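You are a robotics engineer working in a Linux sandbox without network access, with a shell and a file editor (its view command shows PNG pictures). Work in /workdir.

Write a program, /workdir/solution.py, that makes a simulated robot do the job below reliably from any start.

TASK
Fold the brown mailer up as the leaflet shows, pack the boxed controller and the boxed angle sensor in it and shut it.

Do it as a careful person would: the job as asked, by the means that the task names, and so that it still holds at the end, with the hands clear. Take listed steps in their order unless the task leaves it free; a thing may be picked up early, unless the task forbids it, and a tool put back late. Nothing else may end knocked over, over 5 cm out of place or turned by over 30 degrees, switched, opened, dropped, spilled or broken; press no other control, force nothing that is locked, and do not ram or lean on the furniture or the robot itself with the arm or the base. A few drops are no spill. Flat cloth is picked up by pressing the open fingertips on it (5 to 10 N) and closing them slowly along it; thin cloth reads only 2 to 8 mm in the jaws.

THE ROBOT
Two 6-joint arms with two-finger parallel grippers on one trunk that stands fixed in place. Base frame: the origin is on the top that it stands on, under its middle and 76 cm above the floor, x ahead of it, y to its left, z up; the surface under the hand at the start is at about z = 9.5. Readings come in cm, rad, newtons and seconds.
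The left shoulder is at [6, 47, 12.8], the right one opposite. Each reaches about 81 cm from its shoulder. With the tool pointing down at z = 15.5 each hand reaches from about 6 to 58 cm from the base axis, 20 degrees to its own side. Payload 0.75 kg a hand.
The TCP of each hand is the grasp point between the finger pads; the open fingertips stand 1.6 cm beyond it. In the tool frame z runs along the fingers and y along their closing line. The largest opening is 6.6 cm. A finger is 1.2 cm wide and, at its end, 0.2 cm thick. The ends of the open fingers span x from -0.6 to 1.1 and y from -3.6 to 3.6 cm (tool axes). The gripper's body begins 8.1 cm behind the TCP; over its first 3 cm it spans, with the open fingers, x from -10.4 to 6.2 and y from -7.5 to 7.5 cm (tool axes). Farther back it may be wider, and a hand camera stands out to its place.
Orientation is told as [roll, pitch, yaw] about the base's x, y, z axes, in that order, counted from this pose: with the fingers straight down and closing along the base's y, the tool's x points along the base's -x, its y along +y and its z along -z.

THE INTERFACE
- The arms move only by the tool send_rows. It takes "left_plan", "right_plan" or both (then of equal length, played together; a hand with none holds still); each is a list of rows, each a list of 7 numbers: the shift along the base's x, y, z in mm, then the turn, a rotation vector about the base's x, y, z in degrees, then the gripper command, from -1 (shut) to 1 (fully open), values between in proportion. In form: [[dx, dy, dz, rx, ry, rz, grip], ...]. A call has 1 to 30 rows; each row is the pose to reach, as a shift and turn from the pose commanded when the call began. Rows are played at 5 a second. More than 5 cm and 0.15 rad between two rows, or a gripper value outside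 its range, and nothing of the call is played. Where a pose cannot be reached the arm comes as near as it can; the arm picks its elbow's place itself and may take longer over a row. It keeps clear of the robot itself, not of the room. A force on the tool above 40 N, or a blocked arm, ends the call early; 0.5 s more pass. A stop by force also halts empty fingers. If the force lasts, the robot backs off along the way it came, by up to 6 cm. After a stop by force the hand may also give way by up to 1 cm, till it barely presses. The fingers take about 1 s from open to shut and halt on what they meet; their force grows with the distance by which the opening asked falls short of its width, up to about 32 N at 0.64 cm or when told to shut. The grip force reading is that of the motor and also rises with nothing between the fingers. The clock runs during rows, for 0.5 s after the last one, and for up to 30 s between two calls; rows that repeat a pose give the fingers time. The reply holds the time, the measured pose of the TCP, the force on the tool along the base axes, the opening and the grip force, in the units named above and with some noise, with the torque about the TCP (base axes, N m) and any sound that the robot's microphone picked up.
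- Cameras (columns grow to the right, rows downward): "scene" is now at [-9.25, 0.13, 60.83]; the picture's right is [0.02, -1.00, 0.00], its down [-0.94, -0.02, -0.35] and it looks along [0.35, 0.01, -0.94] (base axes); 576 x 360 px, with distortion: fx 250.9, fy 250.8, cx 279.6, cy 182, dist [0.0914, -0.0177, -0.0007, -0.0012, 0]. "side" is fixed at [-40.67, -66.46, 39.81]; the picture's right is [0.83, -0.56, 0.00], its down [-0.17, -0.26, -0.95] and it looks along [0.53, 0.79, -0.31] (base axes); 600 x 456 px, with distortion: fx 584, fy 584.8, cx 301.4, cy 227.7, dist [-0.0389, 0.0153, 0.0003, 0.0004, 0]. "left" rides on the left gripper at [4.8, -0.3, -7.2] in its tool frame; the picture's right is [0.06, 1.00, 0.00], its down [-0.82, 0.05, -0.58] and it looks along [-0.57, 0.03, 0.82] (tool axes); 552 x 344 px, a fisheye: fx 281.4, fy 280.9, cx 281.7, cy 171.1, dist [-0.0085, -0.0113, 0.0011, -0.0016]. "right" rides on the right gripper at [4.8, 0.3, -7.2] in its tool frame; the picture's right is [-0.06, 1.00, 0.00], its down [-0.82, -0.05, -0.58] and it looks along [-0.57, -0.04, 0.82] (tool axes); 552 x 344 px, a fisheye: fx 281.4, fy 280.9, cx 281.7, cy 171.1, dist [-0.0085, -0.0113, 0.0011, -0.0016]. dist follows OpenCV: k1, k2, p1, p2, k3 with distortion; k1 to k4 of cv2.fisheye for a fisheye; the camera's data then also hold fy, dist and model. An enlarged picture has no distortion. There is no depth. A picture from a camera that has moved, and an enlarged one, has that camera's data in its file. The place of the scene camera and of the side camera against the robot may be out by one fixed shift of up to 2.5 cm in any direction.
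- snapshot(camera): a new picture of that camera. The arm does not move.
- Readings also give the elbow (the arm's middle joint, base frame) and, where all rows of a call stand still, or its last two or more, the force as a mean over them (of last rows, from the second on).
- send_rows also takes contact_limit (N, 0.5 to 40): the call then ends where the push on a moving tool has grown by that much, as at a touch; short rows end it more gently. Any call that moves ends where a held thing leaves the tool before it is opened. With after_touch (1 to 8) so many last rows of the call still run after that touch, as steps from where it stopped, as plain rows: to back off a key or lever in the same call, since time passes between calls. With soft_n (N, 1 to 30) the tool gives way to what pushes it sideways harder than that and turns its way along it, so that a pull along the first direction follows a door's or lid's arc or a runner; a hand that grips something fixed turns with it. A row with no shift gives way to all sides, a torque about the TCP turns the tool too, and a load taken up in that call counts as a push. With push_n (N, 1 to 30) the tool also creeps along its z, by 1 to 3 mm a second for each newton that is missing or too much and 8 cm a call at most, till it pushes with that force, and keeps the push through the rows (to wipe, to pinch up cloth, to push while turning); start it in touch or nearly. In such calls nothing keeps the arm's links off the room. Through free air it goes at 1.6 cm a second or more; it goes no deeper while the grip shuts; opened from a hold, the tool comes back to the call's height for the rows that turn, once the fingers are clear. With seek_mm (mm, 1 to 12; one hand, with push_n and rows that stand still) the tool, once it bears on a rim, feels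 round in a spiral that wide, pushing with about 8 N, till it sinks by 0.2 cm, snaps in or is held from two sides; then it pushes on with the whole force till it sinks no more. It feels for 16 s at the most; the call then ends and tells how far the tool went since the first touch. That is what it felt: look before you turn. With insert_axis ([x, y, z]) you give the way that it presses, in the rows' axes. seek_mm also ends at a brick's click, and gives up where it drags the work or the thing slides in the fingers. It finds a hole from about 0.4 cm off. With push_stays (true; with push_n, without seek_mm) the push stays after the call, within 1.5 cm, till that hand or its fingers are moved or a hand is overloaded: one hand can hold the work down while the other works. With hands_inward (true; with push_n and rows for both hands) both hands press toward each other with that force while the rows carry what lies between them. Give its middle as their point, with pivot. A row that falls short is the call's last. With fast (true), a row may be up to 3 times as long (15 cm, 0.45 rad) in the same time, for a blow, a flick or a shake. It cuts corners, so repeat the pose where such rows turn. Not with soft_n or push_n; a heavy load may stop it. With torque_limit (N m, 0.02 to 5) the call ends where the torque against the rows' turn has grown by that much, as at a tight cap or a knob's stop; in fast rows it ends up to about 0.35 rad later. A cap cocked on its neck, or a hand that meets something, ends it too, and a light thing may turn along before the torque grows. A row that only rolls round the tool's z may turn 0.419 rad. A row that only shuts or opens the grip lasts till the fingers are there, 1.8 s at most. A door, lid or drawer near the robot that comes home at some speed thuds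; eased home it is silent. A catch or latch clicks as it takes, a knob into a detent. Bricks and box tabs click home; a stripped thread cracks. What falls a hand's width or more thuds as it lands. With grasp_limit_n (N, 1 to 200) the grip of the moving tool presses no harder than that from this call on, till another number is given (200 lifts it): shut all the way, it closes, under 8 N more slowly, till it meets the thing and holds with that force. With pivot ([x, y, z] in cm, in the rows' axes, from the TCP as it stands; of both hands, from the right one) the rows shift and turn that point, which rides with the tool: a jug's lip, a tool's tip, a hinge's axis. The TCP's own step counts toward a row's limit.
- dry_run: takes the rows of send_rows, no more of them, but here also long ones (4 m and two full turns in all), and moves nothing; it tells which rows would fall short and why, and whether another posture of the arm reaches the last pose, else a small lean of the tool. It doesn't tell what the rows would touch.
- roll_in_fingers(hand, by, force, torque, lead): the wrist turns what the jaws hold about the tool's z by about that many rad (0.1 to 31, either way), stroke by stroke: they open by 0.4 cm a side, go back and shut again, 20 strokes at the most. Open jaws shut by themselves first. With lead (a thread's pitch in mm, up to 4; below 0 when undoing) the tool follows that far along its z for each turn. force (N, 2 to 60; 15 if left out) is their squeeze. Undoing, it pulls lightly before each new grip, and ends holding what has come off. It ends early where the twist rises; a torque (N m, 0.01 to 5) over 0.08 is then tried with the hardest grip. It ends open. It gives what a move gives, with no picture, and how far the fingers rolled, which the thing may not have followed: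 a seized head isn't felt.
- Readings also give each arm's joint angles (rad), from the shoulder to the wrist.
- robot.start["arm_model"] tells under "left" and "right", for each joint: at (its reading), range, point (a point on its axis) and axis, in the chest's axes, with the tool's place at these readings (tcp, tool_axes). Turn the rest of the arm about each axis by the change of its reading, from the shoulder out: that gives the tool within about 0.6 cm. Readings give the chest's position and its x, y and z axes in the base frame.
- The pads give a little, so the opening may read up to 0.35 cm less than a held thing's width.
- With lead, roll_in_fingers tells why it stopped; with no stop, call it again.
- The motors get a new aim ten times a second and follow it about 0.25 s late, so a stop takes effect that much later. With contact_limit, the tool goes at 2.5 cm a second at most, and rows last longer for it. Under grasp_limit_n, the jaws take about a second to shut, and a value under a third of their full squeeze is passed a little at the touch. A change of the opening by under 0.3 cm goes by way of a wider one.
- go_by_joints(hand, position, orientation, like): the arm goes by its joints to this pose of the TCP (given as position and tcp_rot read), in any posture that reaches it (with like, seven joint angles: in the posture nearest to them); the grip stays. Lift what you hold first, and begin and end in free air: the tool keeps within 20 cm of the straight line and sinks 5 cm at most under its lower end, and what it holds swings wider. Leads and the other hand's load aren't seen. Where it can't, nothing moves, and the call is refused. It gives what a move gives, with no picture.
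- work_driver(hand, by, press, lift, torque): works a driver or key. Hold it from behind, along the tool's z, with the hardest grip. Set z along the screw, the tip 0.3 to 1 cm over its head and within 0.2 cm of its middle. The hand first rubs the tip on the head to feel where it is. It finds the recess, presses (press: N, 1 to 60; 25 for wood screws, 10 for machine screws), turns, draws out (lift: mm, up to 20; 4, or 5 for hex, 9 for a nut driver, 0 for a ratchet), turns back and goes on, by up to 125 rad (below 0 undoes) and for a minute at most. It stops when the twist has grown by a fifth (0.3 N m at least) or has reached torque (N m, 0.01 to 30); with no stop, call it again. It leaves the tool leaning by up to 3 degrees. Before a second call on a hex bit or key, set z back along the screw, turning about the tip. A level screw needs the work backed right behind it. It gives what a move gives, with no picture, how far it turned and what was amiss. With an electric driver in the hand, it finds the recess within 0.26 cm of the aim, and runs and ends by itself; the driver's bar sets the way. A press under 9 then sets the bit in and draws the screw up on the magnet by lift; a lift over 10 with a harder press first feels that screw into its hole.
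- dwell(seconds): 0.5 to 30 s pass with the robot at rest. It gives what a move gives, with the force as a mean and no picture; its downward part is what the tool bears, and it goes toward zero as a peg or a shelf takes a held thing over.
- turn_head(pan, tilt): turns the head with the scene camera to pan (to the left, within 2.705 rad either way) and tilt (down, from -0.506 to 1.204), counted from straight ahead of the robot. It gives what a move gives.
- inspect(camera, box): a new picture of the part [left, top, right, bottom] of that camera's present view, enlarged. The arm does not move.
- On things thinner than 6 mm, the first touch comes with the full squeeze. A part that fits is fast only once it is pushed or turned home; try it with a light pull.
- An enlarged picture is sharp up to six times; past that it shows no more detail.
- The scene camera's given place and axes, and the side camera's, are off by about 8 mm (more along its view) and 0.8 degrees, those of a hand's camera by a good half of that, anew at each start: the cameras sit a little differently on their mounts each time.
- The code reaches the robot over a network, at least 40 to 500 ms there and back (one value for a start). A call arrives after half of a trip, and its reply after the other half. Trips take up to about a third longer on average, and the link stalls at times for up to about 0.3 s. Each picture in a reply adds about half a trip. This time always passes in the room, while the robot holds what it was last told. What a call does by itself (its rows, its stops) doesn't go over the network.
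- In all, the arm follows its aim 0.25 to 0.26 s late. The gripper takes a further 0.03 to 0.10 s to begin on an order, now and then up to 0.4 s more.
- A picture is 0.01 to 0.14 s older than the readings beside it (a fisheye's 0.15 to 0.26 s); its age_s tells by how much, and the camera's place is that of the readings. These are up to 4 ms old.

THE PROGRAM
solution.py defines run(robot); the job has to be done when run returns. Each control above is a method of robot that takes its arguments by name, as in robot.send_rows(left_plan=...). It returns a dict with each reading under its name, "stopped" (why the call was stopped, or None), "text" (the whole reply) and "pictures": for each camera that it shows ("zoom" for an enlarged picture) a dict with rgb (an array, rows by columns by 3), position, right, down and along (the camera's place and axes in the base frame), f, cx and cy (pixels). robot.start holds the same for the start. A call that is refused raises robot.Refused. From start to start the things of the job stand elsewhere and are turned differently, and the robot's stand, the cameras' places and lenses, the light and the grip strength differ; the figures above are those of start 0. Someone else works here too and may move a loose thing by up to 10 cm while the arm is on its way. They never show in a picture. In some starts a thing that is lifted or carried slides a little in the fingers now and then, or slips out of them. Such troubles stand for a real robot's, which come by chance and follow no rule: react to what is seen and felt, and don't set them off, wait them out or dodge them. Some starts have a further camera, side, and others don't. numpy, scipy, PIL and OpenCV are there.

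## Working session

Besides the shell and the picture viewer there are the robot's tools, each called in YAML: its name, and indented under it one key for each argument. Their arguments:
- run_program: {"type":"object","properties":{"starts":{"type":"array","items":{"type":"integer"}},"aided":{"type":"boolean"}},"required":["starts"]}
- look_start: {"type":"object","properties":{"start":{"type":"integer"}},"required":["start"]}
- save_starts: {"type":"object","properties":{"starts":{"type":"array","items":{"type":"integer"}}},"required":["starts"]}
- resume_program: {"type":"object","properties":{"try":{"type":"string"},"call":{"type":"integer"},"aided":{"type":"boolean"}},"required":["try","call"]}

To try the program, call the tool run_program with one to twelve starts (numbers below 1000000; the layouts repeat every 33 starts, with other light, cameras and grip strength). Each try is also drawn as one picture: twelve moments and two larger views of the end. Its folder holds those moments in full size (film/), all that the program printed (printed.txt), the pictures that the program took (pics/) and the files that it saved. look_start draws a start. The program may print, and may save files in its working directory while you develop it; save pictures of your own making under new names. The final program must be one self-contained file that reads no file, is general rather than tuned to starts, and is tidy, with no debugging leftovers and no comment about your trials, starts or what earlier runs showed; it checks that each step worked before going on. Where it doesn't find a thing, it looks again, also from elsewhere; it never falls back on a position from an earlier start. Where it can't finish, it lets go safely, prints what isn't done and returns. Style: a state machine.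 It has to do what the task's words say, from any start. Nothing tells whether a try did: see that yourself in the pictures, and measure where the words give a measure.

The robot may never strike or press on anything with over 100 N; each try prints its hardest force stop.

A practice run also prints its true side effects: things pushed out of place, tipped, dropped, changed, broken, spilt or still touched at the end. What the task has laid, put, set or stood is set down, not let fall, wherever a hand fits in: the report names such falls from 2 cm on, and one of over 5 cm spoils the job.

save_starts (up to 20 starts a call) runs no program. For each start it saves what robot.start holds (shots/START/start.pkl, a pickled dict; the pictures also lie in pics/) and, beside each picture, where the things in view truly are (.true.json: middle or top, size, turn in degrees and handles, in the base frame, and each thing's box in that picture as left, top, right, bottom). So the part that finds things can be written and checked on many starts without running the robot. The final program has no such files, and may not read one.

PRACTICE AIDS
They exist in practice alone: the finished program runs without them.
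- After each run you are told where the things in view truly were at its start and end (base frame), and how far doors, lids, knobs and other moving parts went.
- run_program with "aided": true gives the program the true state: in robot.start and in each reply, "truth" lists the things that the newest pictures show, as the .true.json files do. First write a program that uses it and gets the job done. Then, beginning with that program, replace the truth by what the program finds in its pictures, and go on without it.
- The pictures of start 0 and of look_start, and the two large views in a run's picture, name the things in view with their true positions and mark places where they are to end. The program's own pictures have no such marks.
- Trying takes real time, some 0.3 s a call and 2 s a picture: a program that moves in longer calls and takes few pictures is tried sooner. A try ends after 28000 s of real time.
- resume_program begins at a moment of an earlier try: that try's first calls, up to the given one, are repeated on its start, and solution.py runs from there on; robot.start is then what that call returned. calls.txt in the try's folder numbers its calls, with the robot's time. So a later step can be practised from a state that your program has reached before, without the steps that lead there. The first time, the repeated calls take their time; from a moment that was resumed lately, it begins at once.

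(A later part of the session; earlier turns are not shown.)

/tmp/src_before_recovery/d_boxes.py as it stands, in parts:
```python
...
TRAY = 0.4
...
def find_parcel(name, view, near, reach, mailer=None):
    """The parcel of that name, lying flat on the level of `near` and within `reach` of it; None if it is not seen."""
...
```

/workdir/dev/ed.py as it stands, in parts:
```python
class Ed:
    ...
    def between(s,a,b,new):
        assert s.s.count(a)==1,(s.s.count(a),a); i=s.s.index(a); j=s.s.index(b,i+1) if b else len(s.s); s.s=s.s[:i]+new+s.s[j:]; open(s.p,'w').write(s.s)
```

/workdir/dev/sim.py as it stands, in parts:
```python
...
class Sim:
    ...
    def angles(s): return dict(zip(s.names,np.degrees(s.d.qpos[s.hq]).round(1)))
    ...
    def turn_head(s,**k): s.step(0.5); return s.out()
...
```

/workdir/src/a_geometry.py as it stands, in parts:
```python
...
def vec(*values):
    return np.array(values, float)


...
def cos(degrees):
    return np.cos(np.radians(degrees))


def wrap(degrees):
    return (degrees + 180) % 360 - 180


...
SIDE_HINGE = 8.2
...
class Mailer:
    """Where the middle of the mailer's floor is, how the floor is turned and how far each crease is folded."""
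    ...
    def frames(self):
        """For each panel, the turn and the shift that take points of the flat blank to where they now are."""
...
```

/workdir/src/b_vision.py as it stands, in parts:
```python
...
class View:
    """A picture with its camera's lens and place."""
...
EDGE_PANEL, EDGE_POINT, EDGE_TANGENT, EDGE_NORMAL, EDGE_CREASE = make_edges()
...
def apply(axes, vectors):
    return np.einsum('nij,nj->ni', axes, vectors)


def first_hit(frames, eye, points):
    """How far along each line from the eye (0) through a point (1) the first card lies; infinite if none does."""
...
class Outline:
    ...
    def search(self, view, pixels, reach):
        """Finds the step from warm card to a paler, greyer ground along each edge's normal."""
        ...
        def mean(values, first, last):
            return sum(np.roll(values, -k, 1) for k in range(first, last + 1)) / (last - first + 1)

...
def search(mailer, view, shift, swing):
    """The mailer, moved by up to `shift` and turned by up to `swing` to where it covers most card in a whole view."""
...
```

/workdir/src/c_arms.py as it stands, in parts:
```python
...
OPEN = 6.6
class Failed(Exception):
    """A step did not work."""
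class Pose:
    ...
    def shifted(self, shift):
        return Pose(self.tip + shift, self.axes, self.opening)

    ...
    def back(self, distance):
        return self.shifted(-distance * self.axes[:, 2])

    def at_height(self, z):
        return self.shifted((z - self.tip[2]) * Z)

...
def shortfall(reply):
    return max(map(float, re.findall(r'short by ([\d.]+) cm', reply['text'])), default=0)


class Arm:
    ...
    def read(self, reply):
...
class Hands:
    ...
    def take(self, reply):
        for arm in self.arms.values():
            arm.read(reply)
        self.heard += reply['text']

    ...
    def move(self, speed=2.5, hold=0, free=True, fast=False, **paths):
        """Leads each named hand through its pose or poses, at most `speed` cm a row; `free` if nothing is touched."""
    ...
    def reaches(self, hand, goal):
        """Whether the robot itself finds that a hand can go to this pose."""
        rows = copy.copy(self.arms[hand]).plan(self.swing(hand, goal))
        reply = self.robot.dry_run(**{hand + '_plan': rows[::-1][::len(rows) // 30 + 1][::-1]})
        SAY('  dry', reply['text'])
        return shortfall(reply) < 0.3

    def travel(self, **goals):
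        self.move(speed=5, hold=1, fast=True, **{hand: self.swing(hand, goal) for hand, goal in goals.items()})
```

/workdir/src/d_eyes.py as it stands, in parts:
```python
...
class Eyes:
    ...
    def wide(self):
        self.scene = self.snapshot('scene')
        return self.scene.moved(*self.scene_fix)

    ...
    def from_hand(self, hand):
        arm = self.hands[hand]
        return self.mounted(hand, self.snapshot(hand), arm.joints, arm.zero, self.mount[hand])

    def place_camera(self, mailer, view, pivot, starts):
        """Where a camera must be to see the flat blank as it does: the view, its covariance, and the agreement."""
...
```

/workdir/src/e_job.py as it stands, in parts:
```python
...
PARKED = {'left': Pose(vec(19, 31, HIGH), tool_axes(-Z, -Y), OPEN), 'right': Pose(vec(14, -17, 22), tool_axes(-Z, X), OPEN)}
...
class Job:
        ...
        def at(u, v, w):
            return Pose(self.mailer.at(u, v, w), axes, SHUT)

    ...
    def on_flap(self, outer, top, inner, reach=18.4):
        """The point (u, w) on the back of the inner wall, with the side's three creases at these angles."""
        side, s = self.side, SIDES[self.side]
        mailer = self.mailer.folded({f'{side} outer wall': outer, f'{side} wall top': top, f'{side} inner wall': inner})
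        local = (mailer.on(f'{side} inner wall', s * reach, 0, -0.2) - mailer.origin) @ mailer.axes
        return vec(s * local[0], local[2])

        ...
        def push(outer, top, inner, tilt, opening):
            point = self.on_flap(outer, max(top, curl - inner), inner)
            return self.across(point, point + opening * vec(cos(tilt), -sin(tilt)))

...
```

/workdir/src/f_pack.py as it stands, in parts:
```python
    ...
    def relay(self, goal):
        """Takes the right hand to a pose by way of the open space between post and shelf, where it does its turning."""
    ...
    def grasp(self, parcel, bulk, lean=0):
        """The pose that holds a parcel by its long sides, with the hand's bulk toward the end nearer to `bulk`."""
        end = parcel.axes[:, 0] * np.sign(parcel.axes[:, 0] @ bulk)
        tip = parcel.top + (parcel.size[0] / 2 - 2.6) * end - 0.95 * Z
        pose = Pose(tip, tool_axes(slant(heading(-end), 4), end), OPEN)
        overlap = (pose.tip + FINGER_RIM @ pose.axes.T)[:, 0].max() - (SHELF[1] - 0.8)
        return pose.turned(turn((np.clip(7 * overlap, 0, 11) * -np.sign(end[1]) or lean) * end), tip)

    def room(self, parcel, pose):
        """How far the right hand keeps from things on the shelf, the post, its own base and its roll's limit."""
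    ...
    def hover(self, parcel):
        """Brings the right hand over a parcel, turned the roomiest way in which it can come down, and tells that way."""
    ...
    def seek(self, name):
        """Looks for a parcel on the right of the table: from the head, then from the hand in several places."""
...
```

View /tmp/m.png

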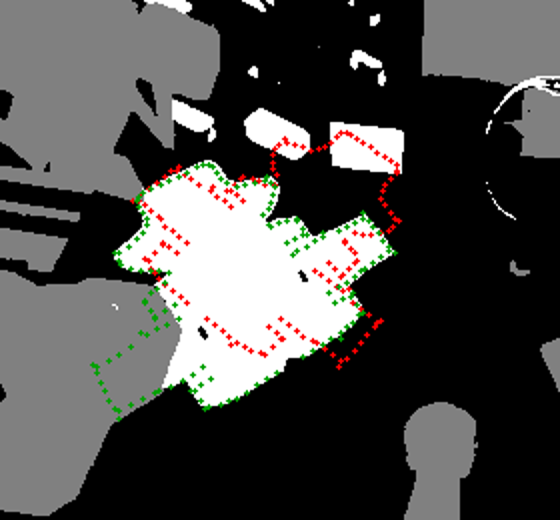

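```bash
cd /workdir && cat > /tmp/e6.py <<'EOF'
import sys; sys.path.insert(0,'dev')
from ed import Ed
e=Ed('src/b_vision.py')
e('''    points = (apply(frames[0][EDGE_PANEL], EDGE_POINT - 0.9 * EDGE_NORMAL) + frames[1][EDGE_PANEL])[outline]
''','''    inner, outer = ((apply(frames[0][EDGE_PANEL], EDGE_POINT + gap * EDGE_NORMAL) + frames[1][EDGE_PANEL])[outline]
                    for gap in (-1.0, 1.3))
    outer = outer[np.isinf(first_hit(frames, view.position, outer))]
    points, signs = np.r_[inner, outer], np.r_[np.ones(len(inner)), np.full(len(outer), -0.7)] / len(inner)
''')
e("None, cv2.INTER_LINEAR).mean(1)\n        best","None, cv2.INTER_LINEAR) @ signs\n        best")
e("to where it covers most card in a whole view.","to where its outline best encloses the card in view.")
e=Ed('src/e_job.py')
e('''        self.hands.take(self.robot.turn_head(pan=0.15, tilt=1.2))
        return 'survey'

''','''        return 'survey'

    def find_blank(self):
        """The flat blank, an enlarged view of it, and that view put in its true place; looks from several angles."""
        eyes = self.eyes
        eyes.scene_fix = (np.zeros(3), np.zeros(3))
        for pan, aside in ((0.15, 0), (0.35, 8), (0, 8)):
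            self.hands.take(self.robot.turn_head(pan=pan, tilt=1.2))
            if aside:
                self.hands.travel(left=PARKED['left'].shifted(aside * vec(0.5, 1, 0.8)))
            blank = search(Mailer((10, 20), -90), eyes.wide(), 20, 180)
            close = eyes.close(np.array([blank.at(u, v) for u in (-22, 0, 22) for v in ((-6, 6) if u else (-13, 28))]))
            placed, _, agree, share = eyes.place_camera(blank, close, blank.origin, [np.zeros(3)])
            if share > 0.7 and agree > 150:
                return blank, close, placed
        raise Failed('the flat blank is not to be found')

''')
e.between('''        """Finds the flat blank, and uses''','''        shots, shifts, middle''','''        """Uses the flat blank as the target by which to calibrate the cameras and the arms."""
        eyes = self.eyes
        blank, close, placed = self.find_blank()
''')
e('''        def push(outer, top, inner, tilt, opening):
            point = self.on_flap(outer, max(top, curl - inner), inner)
''','''        def push(outer, top, inner, tilt):
            point = self.on_flap(outer, max(top, curl - inner), inner)
            opening = np.clip((SIDE_HINGE + 0.45 - point[0]) / cos(tilt), 0.3, OPEN)
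''')
e("push(angle, 0, 0, 45, 0.3)","push(angle, 0, 0, 45)")
e("[push(92, 5, 5, 45, 1.5), push(92, 30, 6, 45, 3), push(92, 55, 7, 42, 4.5), push(92, 80, 8, 36, 5.6)]","[push(92, 5, 5, 45), push(92, 30, 6, 45), push(92, 55, 7, 42), push(92, 80, 8, 36)]")
e("('{} outer wall', '{} inner wall', '{} front ear'","('{} inner wall', '{} outer wall', '{} front ear'")
e=Ed('src/f_pack.py')
e.between('    def hover(self, parcel):','    def seek(self, name):','''    def hover(self, parcel):
        """Looks at a parcel from close above; gives it as seen there, and the roomiest grasp that the arm can reach."""
        ways = [(sign * parcel.axes[:, 0], lean) for sign in (1, -1) for lean in (0, 7, -7, 12, -12)]
        rooms = [2.5 * np.tanh(self.room(parcel, self.grasp(parcel, *way)) / 2.5) - abs(way[1]) / 3.5 for way in ways]
        SAY('  room', np.array(rooms))
        side = seen = None
        for bulk, lean in (ways[i] for i in np.argsort(rooms)[::-1]):
            grip = self.grasp(parcel, bulk, lean)
            if self.room(parcel, grip) < -1.5:
                continue
            if side is None or side @ bulk < 0:
                side = bulk
                self.relay(grip.shifted(-4 * bulk).at_height(12.5 if parcel.top[0] > 12 else 9))
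                seen = find_parcel(parcel.name, self.eyes.from_hand('right'), parcel.top * [1, 1, 0] + TRAY * Z, 4)
                if not seen or np.linalg.norm(seen.top - parcel.top) > 2.5:
                    raise Failed(f'the boxed {parcel.name} is not where it was')
            grip = self.grasp(seen, bulk, lean)
            if self.hands.reaches('right', grip.shifted(-0.2 * Z)):
                return seen, grip
        raise Failed(f'the boxed {parcel.name} lies where the hand cannot get at it')

''')
e.between("        parcel = self.seek(name)\n        way","        self.hands.move(hold=1, right=[grip.back(9)","        seen, grip = self.hover(self.seek(name))\n")
e=Ed('src/c_arms.py')
e("return shortfall(reply) < 0.3","return shortfall(reply) == 0")
EOF
python3 /tmp/e6.py; cat > /tmp/s18.py <<'EOF'
exec(open('/workdir/dev/st.py').read())
from PIL import Image
def load(f):
    d=json.load(open(f+'.json')); d['rgb']=np.array(Image.open(f+'.png').convert('RGB')); return View(d)
fs=[(s,f'/workdir/shots/{s}/pics/000_scene') for s in range(33)]+[(int(d.split('start')[1]),sorted(glob.glob(d+'/pics/*_scene.png'))[1][:-4]) for d in glob.glob('/workdir/runs/071*')]
o=[]
for s,f in fs:
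    T=json.load(open(f'/workdir/shots/{s}/pics/000_scene.true.json')); T=T['things'] if isinstance(T,dict) and 'things' in T else T
    t={t['name']:t for t in T}['brown mailer']; t0=time.time()
    b=search(Mailer((10,20),-90),load(f),20,180); o.append('%d:%.1f/%.0f'%(s,np.linalg.norm(b.origin[:2]-t['centre'][:2]),wrap(b.yaw-t['yaw'])))
print(' '.join(o),time.time()-t0)
EOF
python3 /tmp/s18.py
```

```text
0:1.0/-1 1:2.1/0 2:1.3/1 3:1.3/-2 4:1.9/-3 5:0.6/2 6:2.5/1 7:1.6/0 8:1.2/-1 9:0.8/0 10:0.4/2 11:1.7/-2 12:1.6/1 13:0.8/-2 14:1.2/2 15:1.7/2 16:1.6/-2 17:2.1/1 18:3.4/3 19:1.6/2 20:2.0/1 21:1.3/-1 22:2.1/-1 23:1.3/0 24:0.9/-2 25:0.7/2 26:0.7/2 27:1.1/1 28:0.4/2 29:0.7/-1 30:1.3/-2 31:1.9/-1 32:1.2/0 7:1.7/0 17:3.4/-4 12:1.8/1 10:0.4/2 14:1.2/2 19:1.6/2 9:0.8/0 13:0.8/-2 0:1.0/-1 15:1.7/2 16:1.6/-2 26:0.7/2 7.5727643966674805
```

```bash
cd /workdir && python3 dev/build.py && wc -l solution.py src/* && cat dev/build.py && cat dev/devtail.py && ls
```

```text
  1896 solution.py
   144 src/a_geometry.py
   281 src/b_vision.py
   264 src/c_arms.py
    64 src/d_boxes.py
   120 src/d_eyes.py
   626 src/e_job.py
   169 src/f_pack.py
   137 src/g_shut.py
     5 src/z_run.py
  3706 total
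"""build.py [final] [STOP=state] [RESUME=run] [STATE=state] [OUT=path] [X=extra file]"""
import sys,glob
def build(final=False,STOP=None,RESUME=None,STATE=None,OUT='/workdir/solution.py',X=None):
    s='\n'.join(open(f).read() for f in sorted(glob.glob('/workdir/src/*.py')))
    if final: s=''.join(l for l in s.splitlines(True) if not l.strip().startswith(('SAY(','SHOW(')))
    else: s+=open('/workdir/dev/devtail.py').read()+'STOP=%r; RESUME=%r; STATE=%r\n'%(STOP,RESUME,STATE)+(open(X).read() if X else '')
    open(OUT,'w').write(s)
if __name__=='__main__': build('final' in sys.argv,**dict(a.split('=') for a in sys.argv[1:] if '=' in a))


# ======== development harness (not part of the final program)
import pickle, glob, os, time, traceback
np.set_printoptions(precision=2, suppress=True, linewidth=170)
class Tap:
    def __init__(s, r): s.r = r; s.start = r.start; s.Refused = r.Refused; s.t = r.start['time_s']; s.truth = {}; s.n = 0; s.f = open('log.txt', 'w'); s.note(r.start)
    def note(s, rep):
        s.t = rep['time_s'] + s.__dict__.get('dt', 0) if 'time_s' in rep else s.t
        if rep.get('truth') and rep.get('pictures'): s.truth.update({t['name']: dict(t, t=s.n) for t in rep['truth'] if 'boxed' in t['name'] or 'mailer' in t['name']})
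        ex = [l for l in rep.get('text', '').split('\n') if l and not l.startswith(('left_', 'right_', 'time_s', 'chest', 'head', 'left joints', 'right joints', 'stops so'))]
        if ex and 'left_position' in rep: s.say('TEXT', ex)
    def say(s, *a): print('%.0f #%d' % (s.t, s.n), *a, file=s.f, flush=True)
    def __getattr__(s, k):
        def f(**a):
            s.n += 1; rep = getattr(s.r, k)(**a); s.note(rep); return rep
        return f
def short(n): return ''.join(w[0] for w in n.split()).upper() + ('i' if 'wing' in n else '')
def compare(tap, m, tag, since=0):
    T = {k: v for k, v in tap.truth.items() if v['t'] > since}; t = T.get('brown mailer')
    o = 'at %s yaw %.1f' % (m.origin, m.yaw) + (' err %s %.1f tilt %s' % (m.origin - t['centre'], wrap(m.yaw - t['yaw']), t['tilt']) if t else '')
    for n, a in m.fold.items():
        b = T.get('brown mailer ' + n, {}).get('now')
        if abs(a) > 4 or (b is not None and abs(b) > 4): o += ' %s %.0f' % (short(n), a) + ('' if b is None else '/%.0f' % b)
    tap.say(tag, o)
def run(robot):
    tap = Tap(robot); job, state = Job(tap), 'wake'; S = {}; t0 = time.time(); G = globals(); os.makedirs('looks', exist_ok=True)
    def pack(): return copy.deepcopy((state, tap.n, {k: v for k, v in job.__dict__.items() if k not in ('robot', 'hands', 'eyes', 'find_inside')}, job.hands.arms, {k: v for k, v in job.eyes.__dict__.items() if k not in ('robot', 'hands') and not callable(v)}))
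    class P(pickle.Pickler):
        def reducer_override(s, o): return (dict, ([('__c', type(o).__name__), ('d', {k: v for k, v in o.__dict__.items() if k not in ('layers', 'logs')})],)) if type(o).__name__ in ('Mailer', 'Arm', 'Pose', 'View', 'Parcel') else NotImplemented
    def thaw(o):
        if isinstance(o, dict) and '__c' in o: x = object.__new__(G[o['__c']]); x.__dict__.update(thaw(o['d'])); return x
        return {k: thaw(v) for k, v in o.items()} if isinstance(o, dict) else type(o)(thaw(v) for v in o) if isinstance(o, (list, tuple)) else o
    if tap.t > 0.2:
        S = pickle.load(open(RESUME(robot) if callable(RESUME) else '/workdir/runs/%s/state.pkl' % RESUME.split('@')[0], 'rb')); k = min(S, key=lambda k: abs(k - tap.t) if callable(RESUME) else abs(S[k][1] - int(RESUME.split('@')[1]))); S = {a: thaw(b) for a, b in S.items() if a <= k}
        state, tap.n, a, arms, e = copy.deepcopy(S[k]); job.__dict__.update(a); job.hands.arms.update(arms); job.hands.holder = job.hold and job.hold[0]; job.tries = collections.Counter(job.tries); job.eyes.__dict__.update(e); state = STATE or state
        tap.say('resumed', k, state); tap.t = k if not callable(RESUME) else tap.t; tap.dt = tap.t - robot.start['time_s']
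    G['SAY'] = tap.say
    def show(tag, *hs):
        for h in hs or HANDS:
            a = job.hands[h]; tap.say(' ', tag, h[0], 'tip', a.pose.tip, 'err', a.pose.tip - a.aim.tip, 'rot', turn_vector(a.pose.axes @ a.aim.axes.T), 'F', a.force, 'w', a.width)
    G['SHOW'] = show
    refine = job.eyes.refine
    def refined(m, views, *a, **k):
        r = refine(m, views, *a, **k); compare(tap, r[0], '  look %d %.2f' % r[1:3], tap.n - len(views) - 1)
        P(open('looks/%03d.pkl' % tap.n, 'wb')).dump(dict(prior=m, views=views, args=a, found=r[0], truth={k: v for k, v in tap.truth.items() if v['t'] >= tap.n - len(views)})); return r
    job.eyes.refine = refined
    from_hand = job.eyes.from_hand
    def kept(hand):
        v = from_hand(hand); a = job.hands[hand].pose
        if state in ('pick', 'place'): P(open('looks/h%03d.pkl' % tap.n, 'wb')).dump(dict(view=v, pose=a, load=job.load, mailer=job.mailer))
        return v
    job.eyes.from_hand = kept
    find_inside = job.find_inside
    def told(name):
        r = find_inside(name); T = tap.truth; t = T.get('brown mailer'); k = 'boxed ' + name
        if t and k in T: tap.say('  true', name, np.subtract(T[k]['centre'], t['centre']) @ turn(t['yaw'] * Z), wrap(T[k]['yaw'] - t['yaw']), T[k]['tilt'])
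        return r
    job.find_inside = told
    try:
        while state != 'done' and (state != STOP):
            S[tap.t] = pack(); tap.say('STATE', state)
            if hasattr(type(robot), 'keep'): robot.keep(tap.t, state)
            state = job.step(state) if hasattr(job, 'step') else getattr(job, state)()
        S[tap.t] = pack(); tap.say('END', state, 'cpu %.0f' % (time.time() - t0))
        if hasattr(type(robot), 'keep'): robot.keep(tap.t, state)
    except Exception:
        tb = traceback.format_exc().splitlines(); m = 'EXC %s | %s' % (tb[-1], ' > '.join(l.split('line ')[1].replace(', in ', ':') for l in tb if l.startswith('  File'))); tap.say(m); hasattr(type(robot), 'keep') or print(m)
    finally:
        P(open('state.pkl', 'wb')).dump(S); tap.f.close()
def PEEK(job, tag, *cams):
    tap = job.robot; n = tap.n
    for c in cams or ('scene',): tap.snapshot(camera=c)
    T = {k: v for k, v in tap.truth.items() if v['t'] > n}; t = T.get('brown mailer')
    for k in ('boxed controller', 'boxed angle sensor'):
        if k in T and t and np.linalg.norm(np.subtract(T[k]['centre'], t['centre'])[:2]) < 9: tap.say('  PEEK', k, np.subtract(T[k]['centre'], t['centre']) @ turn(t['yaw'] * Z), wrap(T[k]['yaw'] - t['yaw']), T[k]['tilt'])
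    tap.say('  PEEK', tag, t and (t['centre'], t['yaw'], t['tilt']), ' '.join('%s %.0f' % (short(k[13:]), v['now']) for k, v in T.items() if 'now' in v and abs(v['now']) > 3))
dev
pics
runs
shots
solution.py
src
start0
xp
```

```bash
cd /workdir && cat src/a_geometry.py src/b_vision.py
```

```text
"""Folds a roll-end mailer, packs two boxed parts in it and shuts it.

Lengths are in cm and angles in degrees, except joint angles (rad). The mailer's own axes are u (across, to its
right), v (from the front wall to the lid) and w (up from its floor).
"""
import collections
import contextlib
import copy
import re

import cv2
import numpy as np
from scipy.optimize import least_squares
from scipy.spatial.transform import Rotation

# ---------------------------------------------------------------- vectors and turns


def vec(*values):
    return np.array(values, float)


def unit(v):
    return v / np.maximum(np.linalg.norm(v, axis=-1, keepdims=True), 1e-9)


def sin(degrees):
    return np.sin(np.radians(degrees))


def cos(degrees):
    return np.cos(np.radians(degrees))


def wrap(degrees):
    return (degrees + 180) % 360 - 180


def heading(v):
    return float(np.degrees(np.arctan2(v[1], v[0])))


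def level(degrees):
    return vec(cos(degrees), sin(degrees), 0)


def turn(rotation_vector):
    return cv2.Rodrigues(np.radians(np.asarray(rotation_vector, float)))[0]


def turn_vector(matrix):
    return np.degrees(Rotation.from_matrix(matrix).as_rotvec())


X, Y, Z = np.eye(3)

# ---------------------------------------------------------------- the mailer

CARD = 0.2
HALF_DEPTH = 4.85
WALL = 6.25
EAR_HINGE = 7.92
SIDE_HINGE = 8.2
LID_HINGE = 11.1
TUCK_HINGE = 20.55
TUCK = 5.6
WING_HINGE = 7.24
SIDES = {'left': -1, 'right': 1}


def make_panels():
    """name: (parent, a point on the hinge, the hinge's axis, the outline on the flat blank)."""
    def mirrored(half):
        return half + [(-u, v) for u, v in reversed(half)]

    panels = {
        'floor': (None, (0, 0), (1, 0), mirrored([(8.2, -4.85), (8.2, 4.85)])),
        'front wall': ('floor', (0, -4.85), (-1, 0), mirrored([(7.92, -11.1), (7.92, -4.85)])),
        'back wall': ('floor', (0, 4.85), (1, 0), mirrored([(7.92, 4.85), (7.92, 11.1)])),
        'lid': ('back wall', (0, 11.1), (1, 0), mirrored([(7.24, 11.1), (7.24, 20.55)])),
        'tuck flap': ('lid', (0, 20.55), (1, 0),
                      mirrored([(6.75, 20.55), (6.75, 24.3), (6.4, 25.3), (5.6, 25.95), (4.7, 26.15)])),
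    }
    ear = [(7.92, 5.15), (12.0, 5.15), (12.35, 5.5), (12.35, 9.45), (9.9, 10.75), (7.92, 10.9)]
    wing = [(7.24, 11.3), (8.3, 11.45), (9.4, 11.9), (10.6, 12.8), (11.6, 13.9), (12.55, 15.3), (12.55, 18.1),
            (7.24, 19.9)]
    for side, s in SIDES.items():
        for part, parent, hinge, outline in (
                ('front ear', 'front wall', 7.92, [(u, -v) for u, v in ear]),
                ('back ear', 'back wall', 7.92, ear),
                ('outer wall', 'floor', 8.2, [(8.2, -4.85), (8.8, -5), (14.45, -5), (14.45, 5), (8.8, 5), (8.2, 4.85)]),
                ('wall top', side + ' outer wall', 14.45, [(14.45, -4.63), (15.02, -4.63), (15.02, 4.63), (14.45, 4.63)]),
                ('inner wall', side + ' wall top', 15.02, [(15.02, -4.63), (21.05, -4.33), (21.05, 4.33), (15.02, 4.63)]),
                ('lid wing', 'lid', 7.24, wing)):
            panels[f'{side} {part}'] = (parent, (s * hinge, 0), (0, -s), [(s * u, v) for u, v in outline])
    return panels


PANELS = make_panels()
NAMES = list(PANELS)


class Mailer:
    """Where the middle of the mailer's floor is, how the floor is turned and how far each crease is folded."""

    def __init__(self, origin, yaw):
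        self.origin = vec(origin[0], origin[1], CARD / 2)
        self.axes = turn(yaw * Z)
        self.fold = dict.fromkeys(NAMES[1:], 0.0)

    @property
    def yaw(self):
        return heading(self.axes[:, 0])

    def at(self, u, v, w=0.0):
        return self.origin + self.axes @ vec(u, v, w)

    def along(self, u, v, w=0.0):
        return self.axes @ vec(u, v, w)

    def frames(self):
        """For each panel, the turn and the shift that take points of the flat blank to where they now are."""
        frames = {'floor': (self.axes, self.origin)}
        for name, (parent, pivot, axis, _) in PANELS.items():
            if parent:
                bend, pivot = turn(self.fold[name] * vec(*axis, 0)), vec(*pivot, 0)
                axes, origin = frames[parent]
                frames[name] = (axes @ bend, origin + axes @ (pivot - bend @ pivot))
        return frames

    def on(self, name, u, v, w=0.0):
        axes, origin = self.frames()[name]
        return origin + axes @ vec(u, v, w)

    def folded(self, fold):
        other = copy.deepcopy(self)
        other.fold.update(fold)
        return other

    def placed(self, x, y, yaw, lift=0.0):
        other = Mailer((x, y), yaw).folded(self.fold)
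        other.origin[2] += lift
        return other

# ---------------------------------------------------------------- pictures

DARK = np.log(85)


class View:
    """A picture with its camera's lens and place."""

    def __init__(self, picture):
        self.position = np.array(picture['position'], float)
        self.axes = Rotation.from_matrix(np.array([picture[k] for k in ('right', 'down', 'along')], float).T).as_matrix()
        self.focal = vec(picture['f'], picture.get('fy', picture['f']))
        self.centre = vec(picture['cx'], picture['cy'])
        self.fisheye = picture.get('model') == 'fisheye'
        self.dist = np.array(picture.get('dist', np.zeros(5)), float)
        self.rgb = np.asarray(picture['rgb'])
        self.size = vec(*self.rgb.shape[1::-1])
        self.logs = np.log(cv2.GaussianBlur(self.rgb.astype(np.float32), (0, 0), 0.6) + 10)
        red, _, blue = np.moveaxis(self.logs, 2, 0)
        self.layers = np.dstack([red - blue, blue, red])
        self.cast = np.clip(np.median((self.logs - blue[..., None])[red > DARK - 0.5], 0), -0.15, (0.3, 0.15, 0))

    def project(self, points):
        local = (points - self.position) @ self.axes
        k = self.dist
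        if self.fisheye:
            radius = np.hypot(local[..., 0], local[..., 1]) + 1e-9
            angle = np.minimum(np.arctan2(radius, local[..., 2]), 1.4)
            flat = local[..., :2] * (angle * np.polyval([*k[::-1], 1], angle ** 2) / radius)[..., None]
        else:
            flat = local[..., :2] / np.maximum(local[..., 2:], 1e-3)
            x, y = flat[..., 0], flat[..., 1]
            r2 = np.minimum(x * x + y * y, 3)
            scale = np.polyval([k[4], k[1], k[0], 1], r2)
            flat = np.stack([x * scale + 2 * k[2] * x * y + k[3] * (r2 + 2 * x * x),
                             y * scale + 2 * k[3] * x * y + k[2] * (r2 + 2 * y * y)], -1)
        return flat * self.focal + self.centre

    def inside(self, pixels, margin=2):
        return ((pixels > margin) & (pixels < self.size - 1 - margin)).all(-1)

    def sample(self, pixels):
        """Warmth (log red over blue), log blue and log red at a grid of pixels."""
        return cv2.remap(self.layers, pixels.astype(np.float32), None, cv2.INTER_LINEAR, borderMode=cv2.BORDER_REPLICATE)

    def moved(self, shift, rotation_vector, about=None):
        other = copy.copy(self)
        about = self.position if about is None else about
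        rotation = turn(rotation_vector)
        other.position, other.axes = about + shift + rotation @ (self.position - about), rotation @ self.axes
        return other


def make_edges(spacing=0.35):
    """Points along the rim of each panel, with the rim's direction, its outward normal and whether it is a crease."""
    rows = []
    for index, (name, (parent, pivot, axis, outline)) in enumerate(PANELS.items()):
        corners = np.array(outline, float)
        hinges = [(vec(*p), vec(*a), np.array(o) @ vec(*a)) for n, (up, p, a, o) in PANELS.items() if up == name]
        for a, b in zip(corners, np.roll(corners, -1, 0)):
            tangent = unit(b - a)
            normal = vec(tangent[1], -tangent[0])
            normal *= np.sign(normal @ (a - corners.mean(0)))
            if parent and abs(tangent @ axis) > 0.999 and abs((a - pivot) @ normal) < 1e-6:
                continue
            count = max(1, round(np.linalg.norm(b - a) / spacing))
            for t in (np.arange(count) + 0.5) / count:
                p = a + t * (b - a)
                crease = any(abs(tangent @ d) > 0.999 and abs((p - q) @ normal) < 1e-6 and span.min() < p @ d < span.max()
                             for q, d, span in hinges)
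                if name != 'front wall' or abs(p[0]) > 1.3:
                    rows.append((index, *p, 0, *tangent, 0, *normal, 0, crease))
    rows = np.array(rows)
    return rows[:, 0].astype(int), rows[:, 1:4], rows[:, 4:7], rows[:, 7:10], rows[:, 10] > 0


def make_bounds():
    """For each panel, the lines that bound it, as rows (a, b, c) with a u + b v + c < 0 inside."""
    bounds = []
    for _, _, _, outline in PANELS.values():
        corners = np.array(outline, float)
        normals = unit(np.roll(corners, -1, 0) - corners) @ [[0, -1], [1, 0]]
        normals *= np.sign(((corners - corners.mean(0)) * normals).sum(1))[:, None]
        bounds.append(np.c_[normals, -(normals * corners).sum(1)])
    return bounds


EDGE_PANEL, EDGE_POINT, EDGE_TANGENT, EDGE_NORMAL, EDGE_CREASE = make_edges()
BOUNDS = make_bounds()


def stacked_frames(mailer):
    frames = mailer.frames()
    return np.array([frames[n][0] for n in NAMES]), np.array([frames[n][1] for n in NAMES])


def apply(axes, vectors):
    return np.einsum('nij,nj->ni', axes, vectors)


def first_hit(frames, eye, points):
    """How far along each line from the eye (0) through a point (1) the first card lies; infinite if none does."""
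    nearest = np.full(len(points), np.inf)
    for axes, origin, bounds in zip(*frames, BOUNDS):
        start, ray = (eye - origin) @ axes, (points - eye) @ axes
        t = -start[2] / np.where(abs(ray[:, 2]) < 1e-9, 1e-9, ray[:, 2])
        hit = ((start[:2] + t[:, None] * ray[:, :2]) @ bounds[:, :2].T + bounds[:, 2]).max(1) < 0.02
        nearest = np.where(hit & (t > 0) & (t < nearest), t, nearest)
    return nearest


class Outline:
    """The mailer's edges that a view should show, and where the picture has them."""

    def __init__(self, mailer, view, reach):
        frames = stacked_frames(mailer)
        axes = frames[0][EDGE_PANEL]
        points = apply(axes, EDGE_POINT) + frames[1][EDGE_PANEL]
        tangent, normal = apply(axes, EDGE_TANGENT), apply(axes, EDGE_NORMAL)
        distance = np.linalg.norm(points - view.position, axis=1)
        ray = (points - view.position) / distance[:, None]
        across = unit(np.cross(ray, tangent))
        across *= np.where((across * normal).sum(1) < 0, -1, 1)[:, None]
        seen = (1 - first_hit(frames, view.position, points)) * distance < 0.3
        seen &= view.inside(view.project(points)) & (abs((ray * tangent).sum(1)) < 0.9)
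        clear = np.ones(len(points), bool)
        for gap in (0.12, 0.3, 0.55):
            clear &= np.isinf(first_hit(frames, view.position, points + gap * across))
        keep = seen & clear
        self.panel = EDGE_PANEL[keep]
        face = np.sign((axes[:, :, 2] * across).sum(1))[:, None]
        self.local = (EDGE_POINT + face * CARD / 2 * Z)[keep]
        points = self.points(frames)
        pixels = view.project(points)
        step = (view.project(points + 0.05 * across[keep]) - pixels) / 0.05
        self.normal = unit(view.project(points + 0.05 * tangent[keep]) - pixels) @ [[0, -1], [1, 0]]
        self.normal *= np.sign((self.normal * step).sum(1))[:, None]
        self.scale = (self.normal * step).sum(1)
        self.target, self.weight, self.plain = pixels, np.zeros(len(pixels)), np.zeros(len(pixels))
        if len(pixels):
            self.search(view, pixels, reach)

    def points(self, frames):
        return apply(frames[0][self.panel], self.local) + frames[1][self.panel]

    def search(self, view, pixels, reach):
        """Finds the step from warm card to a paler, greyer ground along each edge's normal."""
        pitch = np.maximum(0.6, 0.06 * self.scale)
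        count = int(np.ceil((reach * self.scale / pitch).max())) + 6
        steps = np.arange(-count, count + 1)
        grid = pixels[:, None] + (pitch[:, None] * steps)[..., None] * self.normal[:, None]
        warmth, blue, red = np.moveaxis(view.sample(grid), 2, 0)

        def mean(values, first, last):
            return sum(np.roll(values, -k, 1) for k in range(first, last + 1)) / (last - first + 1)

        offset = pitch[:, None] * steps / self.scale[:, None]
        score = np.minimum(mean(warmth, -5, -2) - mean(warmth, 2, 5), 0.45)
        score *= (mean(blue, 2, 5) > mean(blue, -5, -2) - 0.15) & (abs(steps) < count - 5) & view.inside(grid, 4)
        slope = np.roll(blue - warmth, -1, 1) - np.roll(blue - warmth, 1, 1)
        merit = (score > 0.22) * (score + 0.4 * np.clip(slope, 0, 0.6)) * np.maximum(0, 1 - 0.5 * (offset / reach) ** 2)
        rows, best = np.arange(len(pixels))[:, None], merit.argmax(1)[:, None]
        around = np.clip(best + np.arange(-2, 5), 0, 2 * count)
        rise = np.roll(np.exp(blue), -1, 1) - np.roll(np.exp(blue), 1, 1)
        pull = np.maximum(rise[rows, around], 1) ** 2
        found = (steps[around] * pull).sum(1) / pull.sum(1)
        self.target = pixels + (pitch * found)[:, None] * self.normal
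        self.weight = (merit[rows, best][:, 0] > 0.15) * 1.0
        self.plain = np.maximum(self.weight, np.minimum(red[:, count - 5], red[:, count + 5]) > DARK)

    def misfit(self, frames, view):
        """How far (cm) each edge lies from where the picture has it."""
        return ((view.project(self.points(frames)) - self.target) * self.normal).sum(1) / self.scale


def fit(build, spread, reaches=(1.6, 1.0, 0.6, 0.4, 0.3, 0.3)):
    """Finds the changes x, expected within `spread`, for which the mailer and the views of build(x) agree best.

    Gives x, its covariance, the number of edge points that agree and their share of those in plain view."""
    spread = np.array(spread, float)
    x = np.zeros(len(spread))
    for reach in reaches:
        mailer, views = build(x)
        outlines = [Outline(mailer, view, reach) for view in views]

        def misfit(x):
            mailer, views = build(x)
            frames = stacked_frames(mailer)
            return np.concatenate([o.misfit(frames, v) for o, v in zip(outlines, views)])

        error = misfit(x)
        slopes = np.array([(misfit(x + 0.01 * d) - error) / 0.01 for d in np.eye(len(x))]).T
        found = np.concatenate([o.weight for o in outlines])
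        step = np.zeros(len(x))
        for width in (1.0, 0.5, 0.35, 0.25):
            weight = found / (1 + ((error + slopes @ step) / (width * reach)) ** 2) ** 2 / 0.15 ** 2
            normal = (slopes.T * weight) @ slopes + np.diag(spread ** -2)
            step = -np.linalg.solve(normal, (slopes.T * weight) @ error + x / spread ** 2)
        x = x + step
    agree = int((found * (abs(error + slopes @ step) < 0.12)).sum())
    return x, np.linalg.inv(normal), agree, agree / max(1, sum(o.plain.sum() for o in outlines))


def merit(mailer, views):
    """The number of edge points that the views bear out, less the number that they plainly lack."""
    frames, outlines = stacked_frames(mailer), [Outline(mailer, view, 0.4) for view in views]
    return sum((2 * o.weight * (abs(o.misfit(frames, view)) < 0.3) - o.plain).sum() for o, view in zip(outlines, views))


def scan(mailer, views, name):
    """The mailer with one crease at the angle that the views favour, if they clearly favour another one."""
    step = 2.5 if any(parent == name for parent, *_ in PANELS.values()) else 6
    trials = [mailer.folded({name: angle}) for angle in np.arange(-30 if 'ear' in name else 0, 100, step)]
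    merits = [merit(trial, views) for trial in trials]
    return trials[np.argmax(merits)] if max(merits) > merit(mailer, views) + 18 else mailer


def search(mailer, view, shift, swing):
    """The mailer, moved by up to `shift` and turned by up to `swing` to where its outline best encloses the card in view."""
    warmth, _, red = np.moveaxis(view.layers, 2, 0)
    warmth = warmth - np.median(warmth[red > DARK])
    card = np.where((warmth > 0.25) & (warmth < 1.1), 1, np.where(red > DARK, -1, 0)).astype(np.float32)
    card = cv2.GaussianBlur(card, (0, 0), 1.5)
    frames, outline = stacked_frames(mailer), ~EDGE_CREASE & (np.arange(len(EDGE_CREASE)) % 4 == 0)
    inner, outer = ((apply(frames[0][EDGE_PANEL], EDGE_POINT + gap * EDGE_NORMAL) + frames[1][EDGE_PANEL])[outline]
                    for gap in (-1.0, 1.3))
    outer = outer[np.isinf(first_hit(frames, view.position, outer))]
    points, signs = np.r_[inner, outer], np.r_[np.ones(len(inner)), np.full(len(outer), -0.7)] / len(inner)
    steps = np.arange(-shift, shift + 0.1, 1.0)
    shifts = np.array([(x, y, 0) for x in steps for y in steps])
    best = (-np.inf,)
    for angle in np.arange(-swing, swing + 0.1, 5):
        pixels = view.project((points - mailer.origin) @ turn(angle * Z).T + mailer.origin + shifts[:, None])
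        scores = cv2.remap(card, pixels.astype(np.float32), None, cv2.INTER_LINEAR) @ signs
        best = max(best, (scores.max() - 1e-4 * abs(angle), angle, scores.argmax()))
    found = Mailer(mailer.origin + shifts[best[2]], mailer.yaw + best[1])
    return found.folded(mailer.fold)


def finger_outline():
    """Points and directions along the silhouette of the open fingertips, in the tool's axes."""
    lines = (((1.45, 4.6, -1), (0.92, 3.45, 1.64)), ((0.92, 3.3, 1.64), (-0.08, 3.3, 1.65)), ((-0.08, 3.3, 1.65), (-0.54, 3.3, -1)))
    rows = [(vec(1, s, 1) * (vec(*a) + t * (vec(*b) - a)), s * vec(1, s, 1) * unit(vec(*b) - a))
            for s in (1, -1) for a, b in lines for t in np.linspace(0.15, 0.85, 9)]
    return np.array([r[0] for r in rows]), np.array([r[1] for r in rows])


def mount_shift(view, tcp, axes):
    """How far (tool axes) a hand's camera sits from its given place, told from its own fingers; None if unclear."""
    local, tangent = finger_outline()
    shift = np.zeros(3)

    def pixels(shift):
        return view.project(tcp + (local - shift) @ axes.T)

    for reach in (36, 24, 12, 6, 4):
        here = pixels(shift)
        normal = unit(pixels(shift - 0.05 * tangent) - here) @ [[0, 1], [-1, 0]]
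        normal *= np.sign(normal[12, 0] * (view.centre[0] - here[12, 0]))
        steps = np.arange(-reach - 4, reach + 5)
        red = view.sample(here[:, None] + steps[:, None] * normal[:, None])[..., 2]
        rise = sum(np.roll(red, -k, 1) - np.roll(red, k, 1) for k in (1, 2, 3)) / 3
        merit = np.minimum(rise, 0.8) * (np.roll(red, 3, 1) < DARK + 0.2) * (abs(steps) <= reach) * (1 - 0.4 * (steps / reach) ** 2)
        rows, around = np.arange(len(here))[:, None], np.clip(merit.argmax(1)[:, None] + np.arange(-3, 4), 0, len(steps) - 1)
        pull = np.maximum((np.roll(np.exp(red), -1, 1) - np.roll(np.exp(red), 1, 1))[rows, around], 1) ** 2
        offset, clear = (steps[around] * pull).sum(1) / pull.sum(1), merit.max(1) > 0.3

        def misfit(shift):
            return np.r_[clear * (((pixels(shift) - here) * normal).sum(1) - offset), shift / 0.4]

        shift = least_squares(misfit, shift, loss='cauchy', f_scale=reach / 4).x
    return shift if (clear & (abs(misfit(shift)[:-3]) < 2)).mean() > 0.75 else None


def table_edge(view):
    """The x of the table's near edge: the line along y at which the picture steps most to a brighter grey."""
    x, y = np.meshgrid(np.arange(-20, -2, 0.1), np.r_[-34:-8:0.5, 8:34:0.5])
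    warmth, _, red = np.moveaxis(view.sample(view.project(np.stack([x, y, 0 * x], -1))), 2, 0)
    rise = abs(red[:, 8:] - red[:, :-8]) * (abs(warmth[:, 8:] - warmth[:, :-8]) < 0.15)
    return float(x[0, 4 + np.median(rise, 0).argmax()])
```

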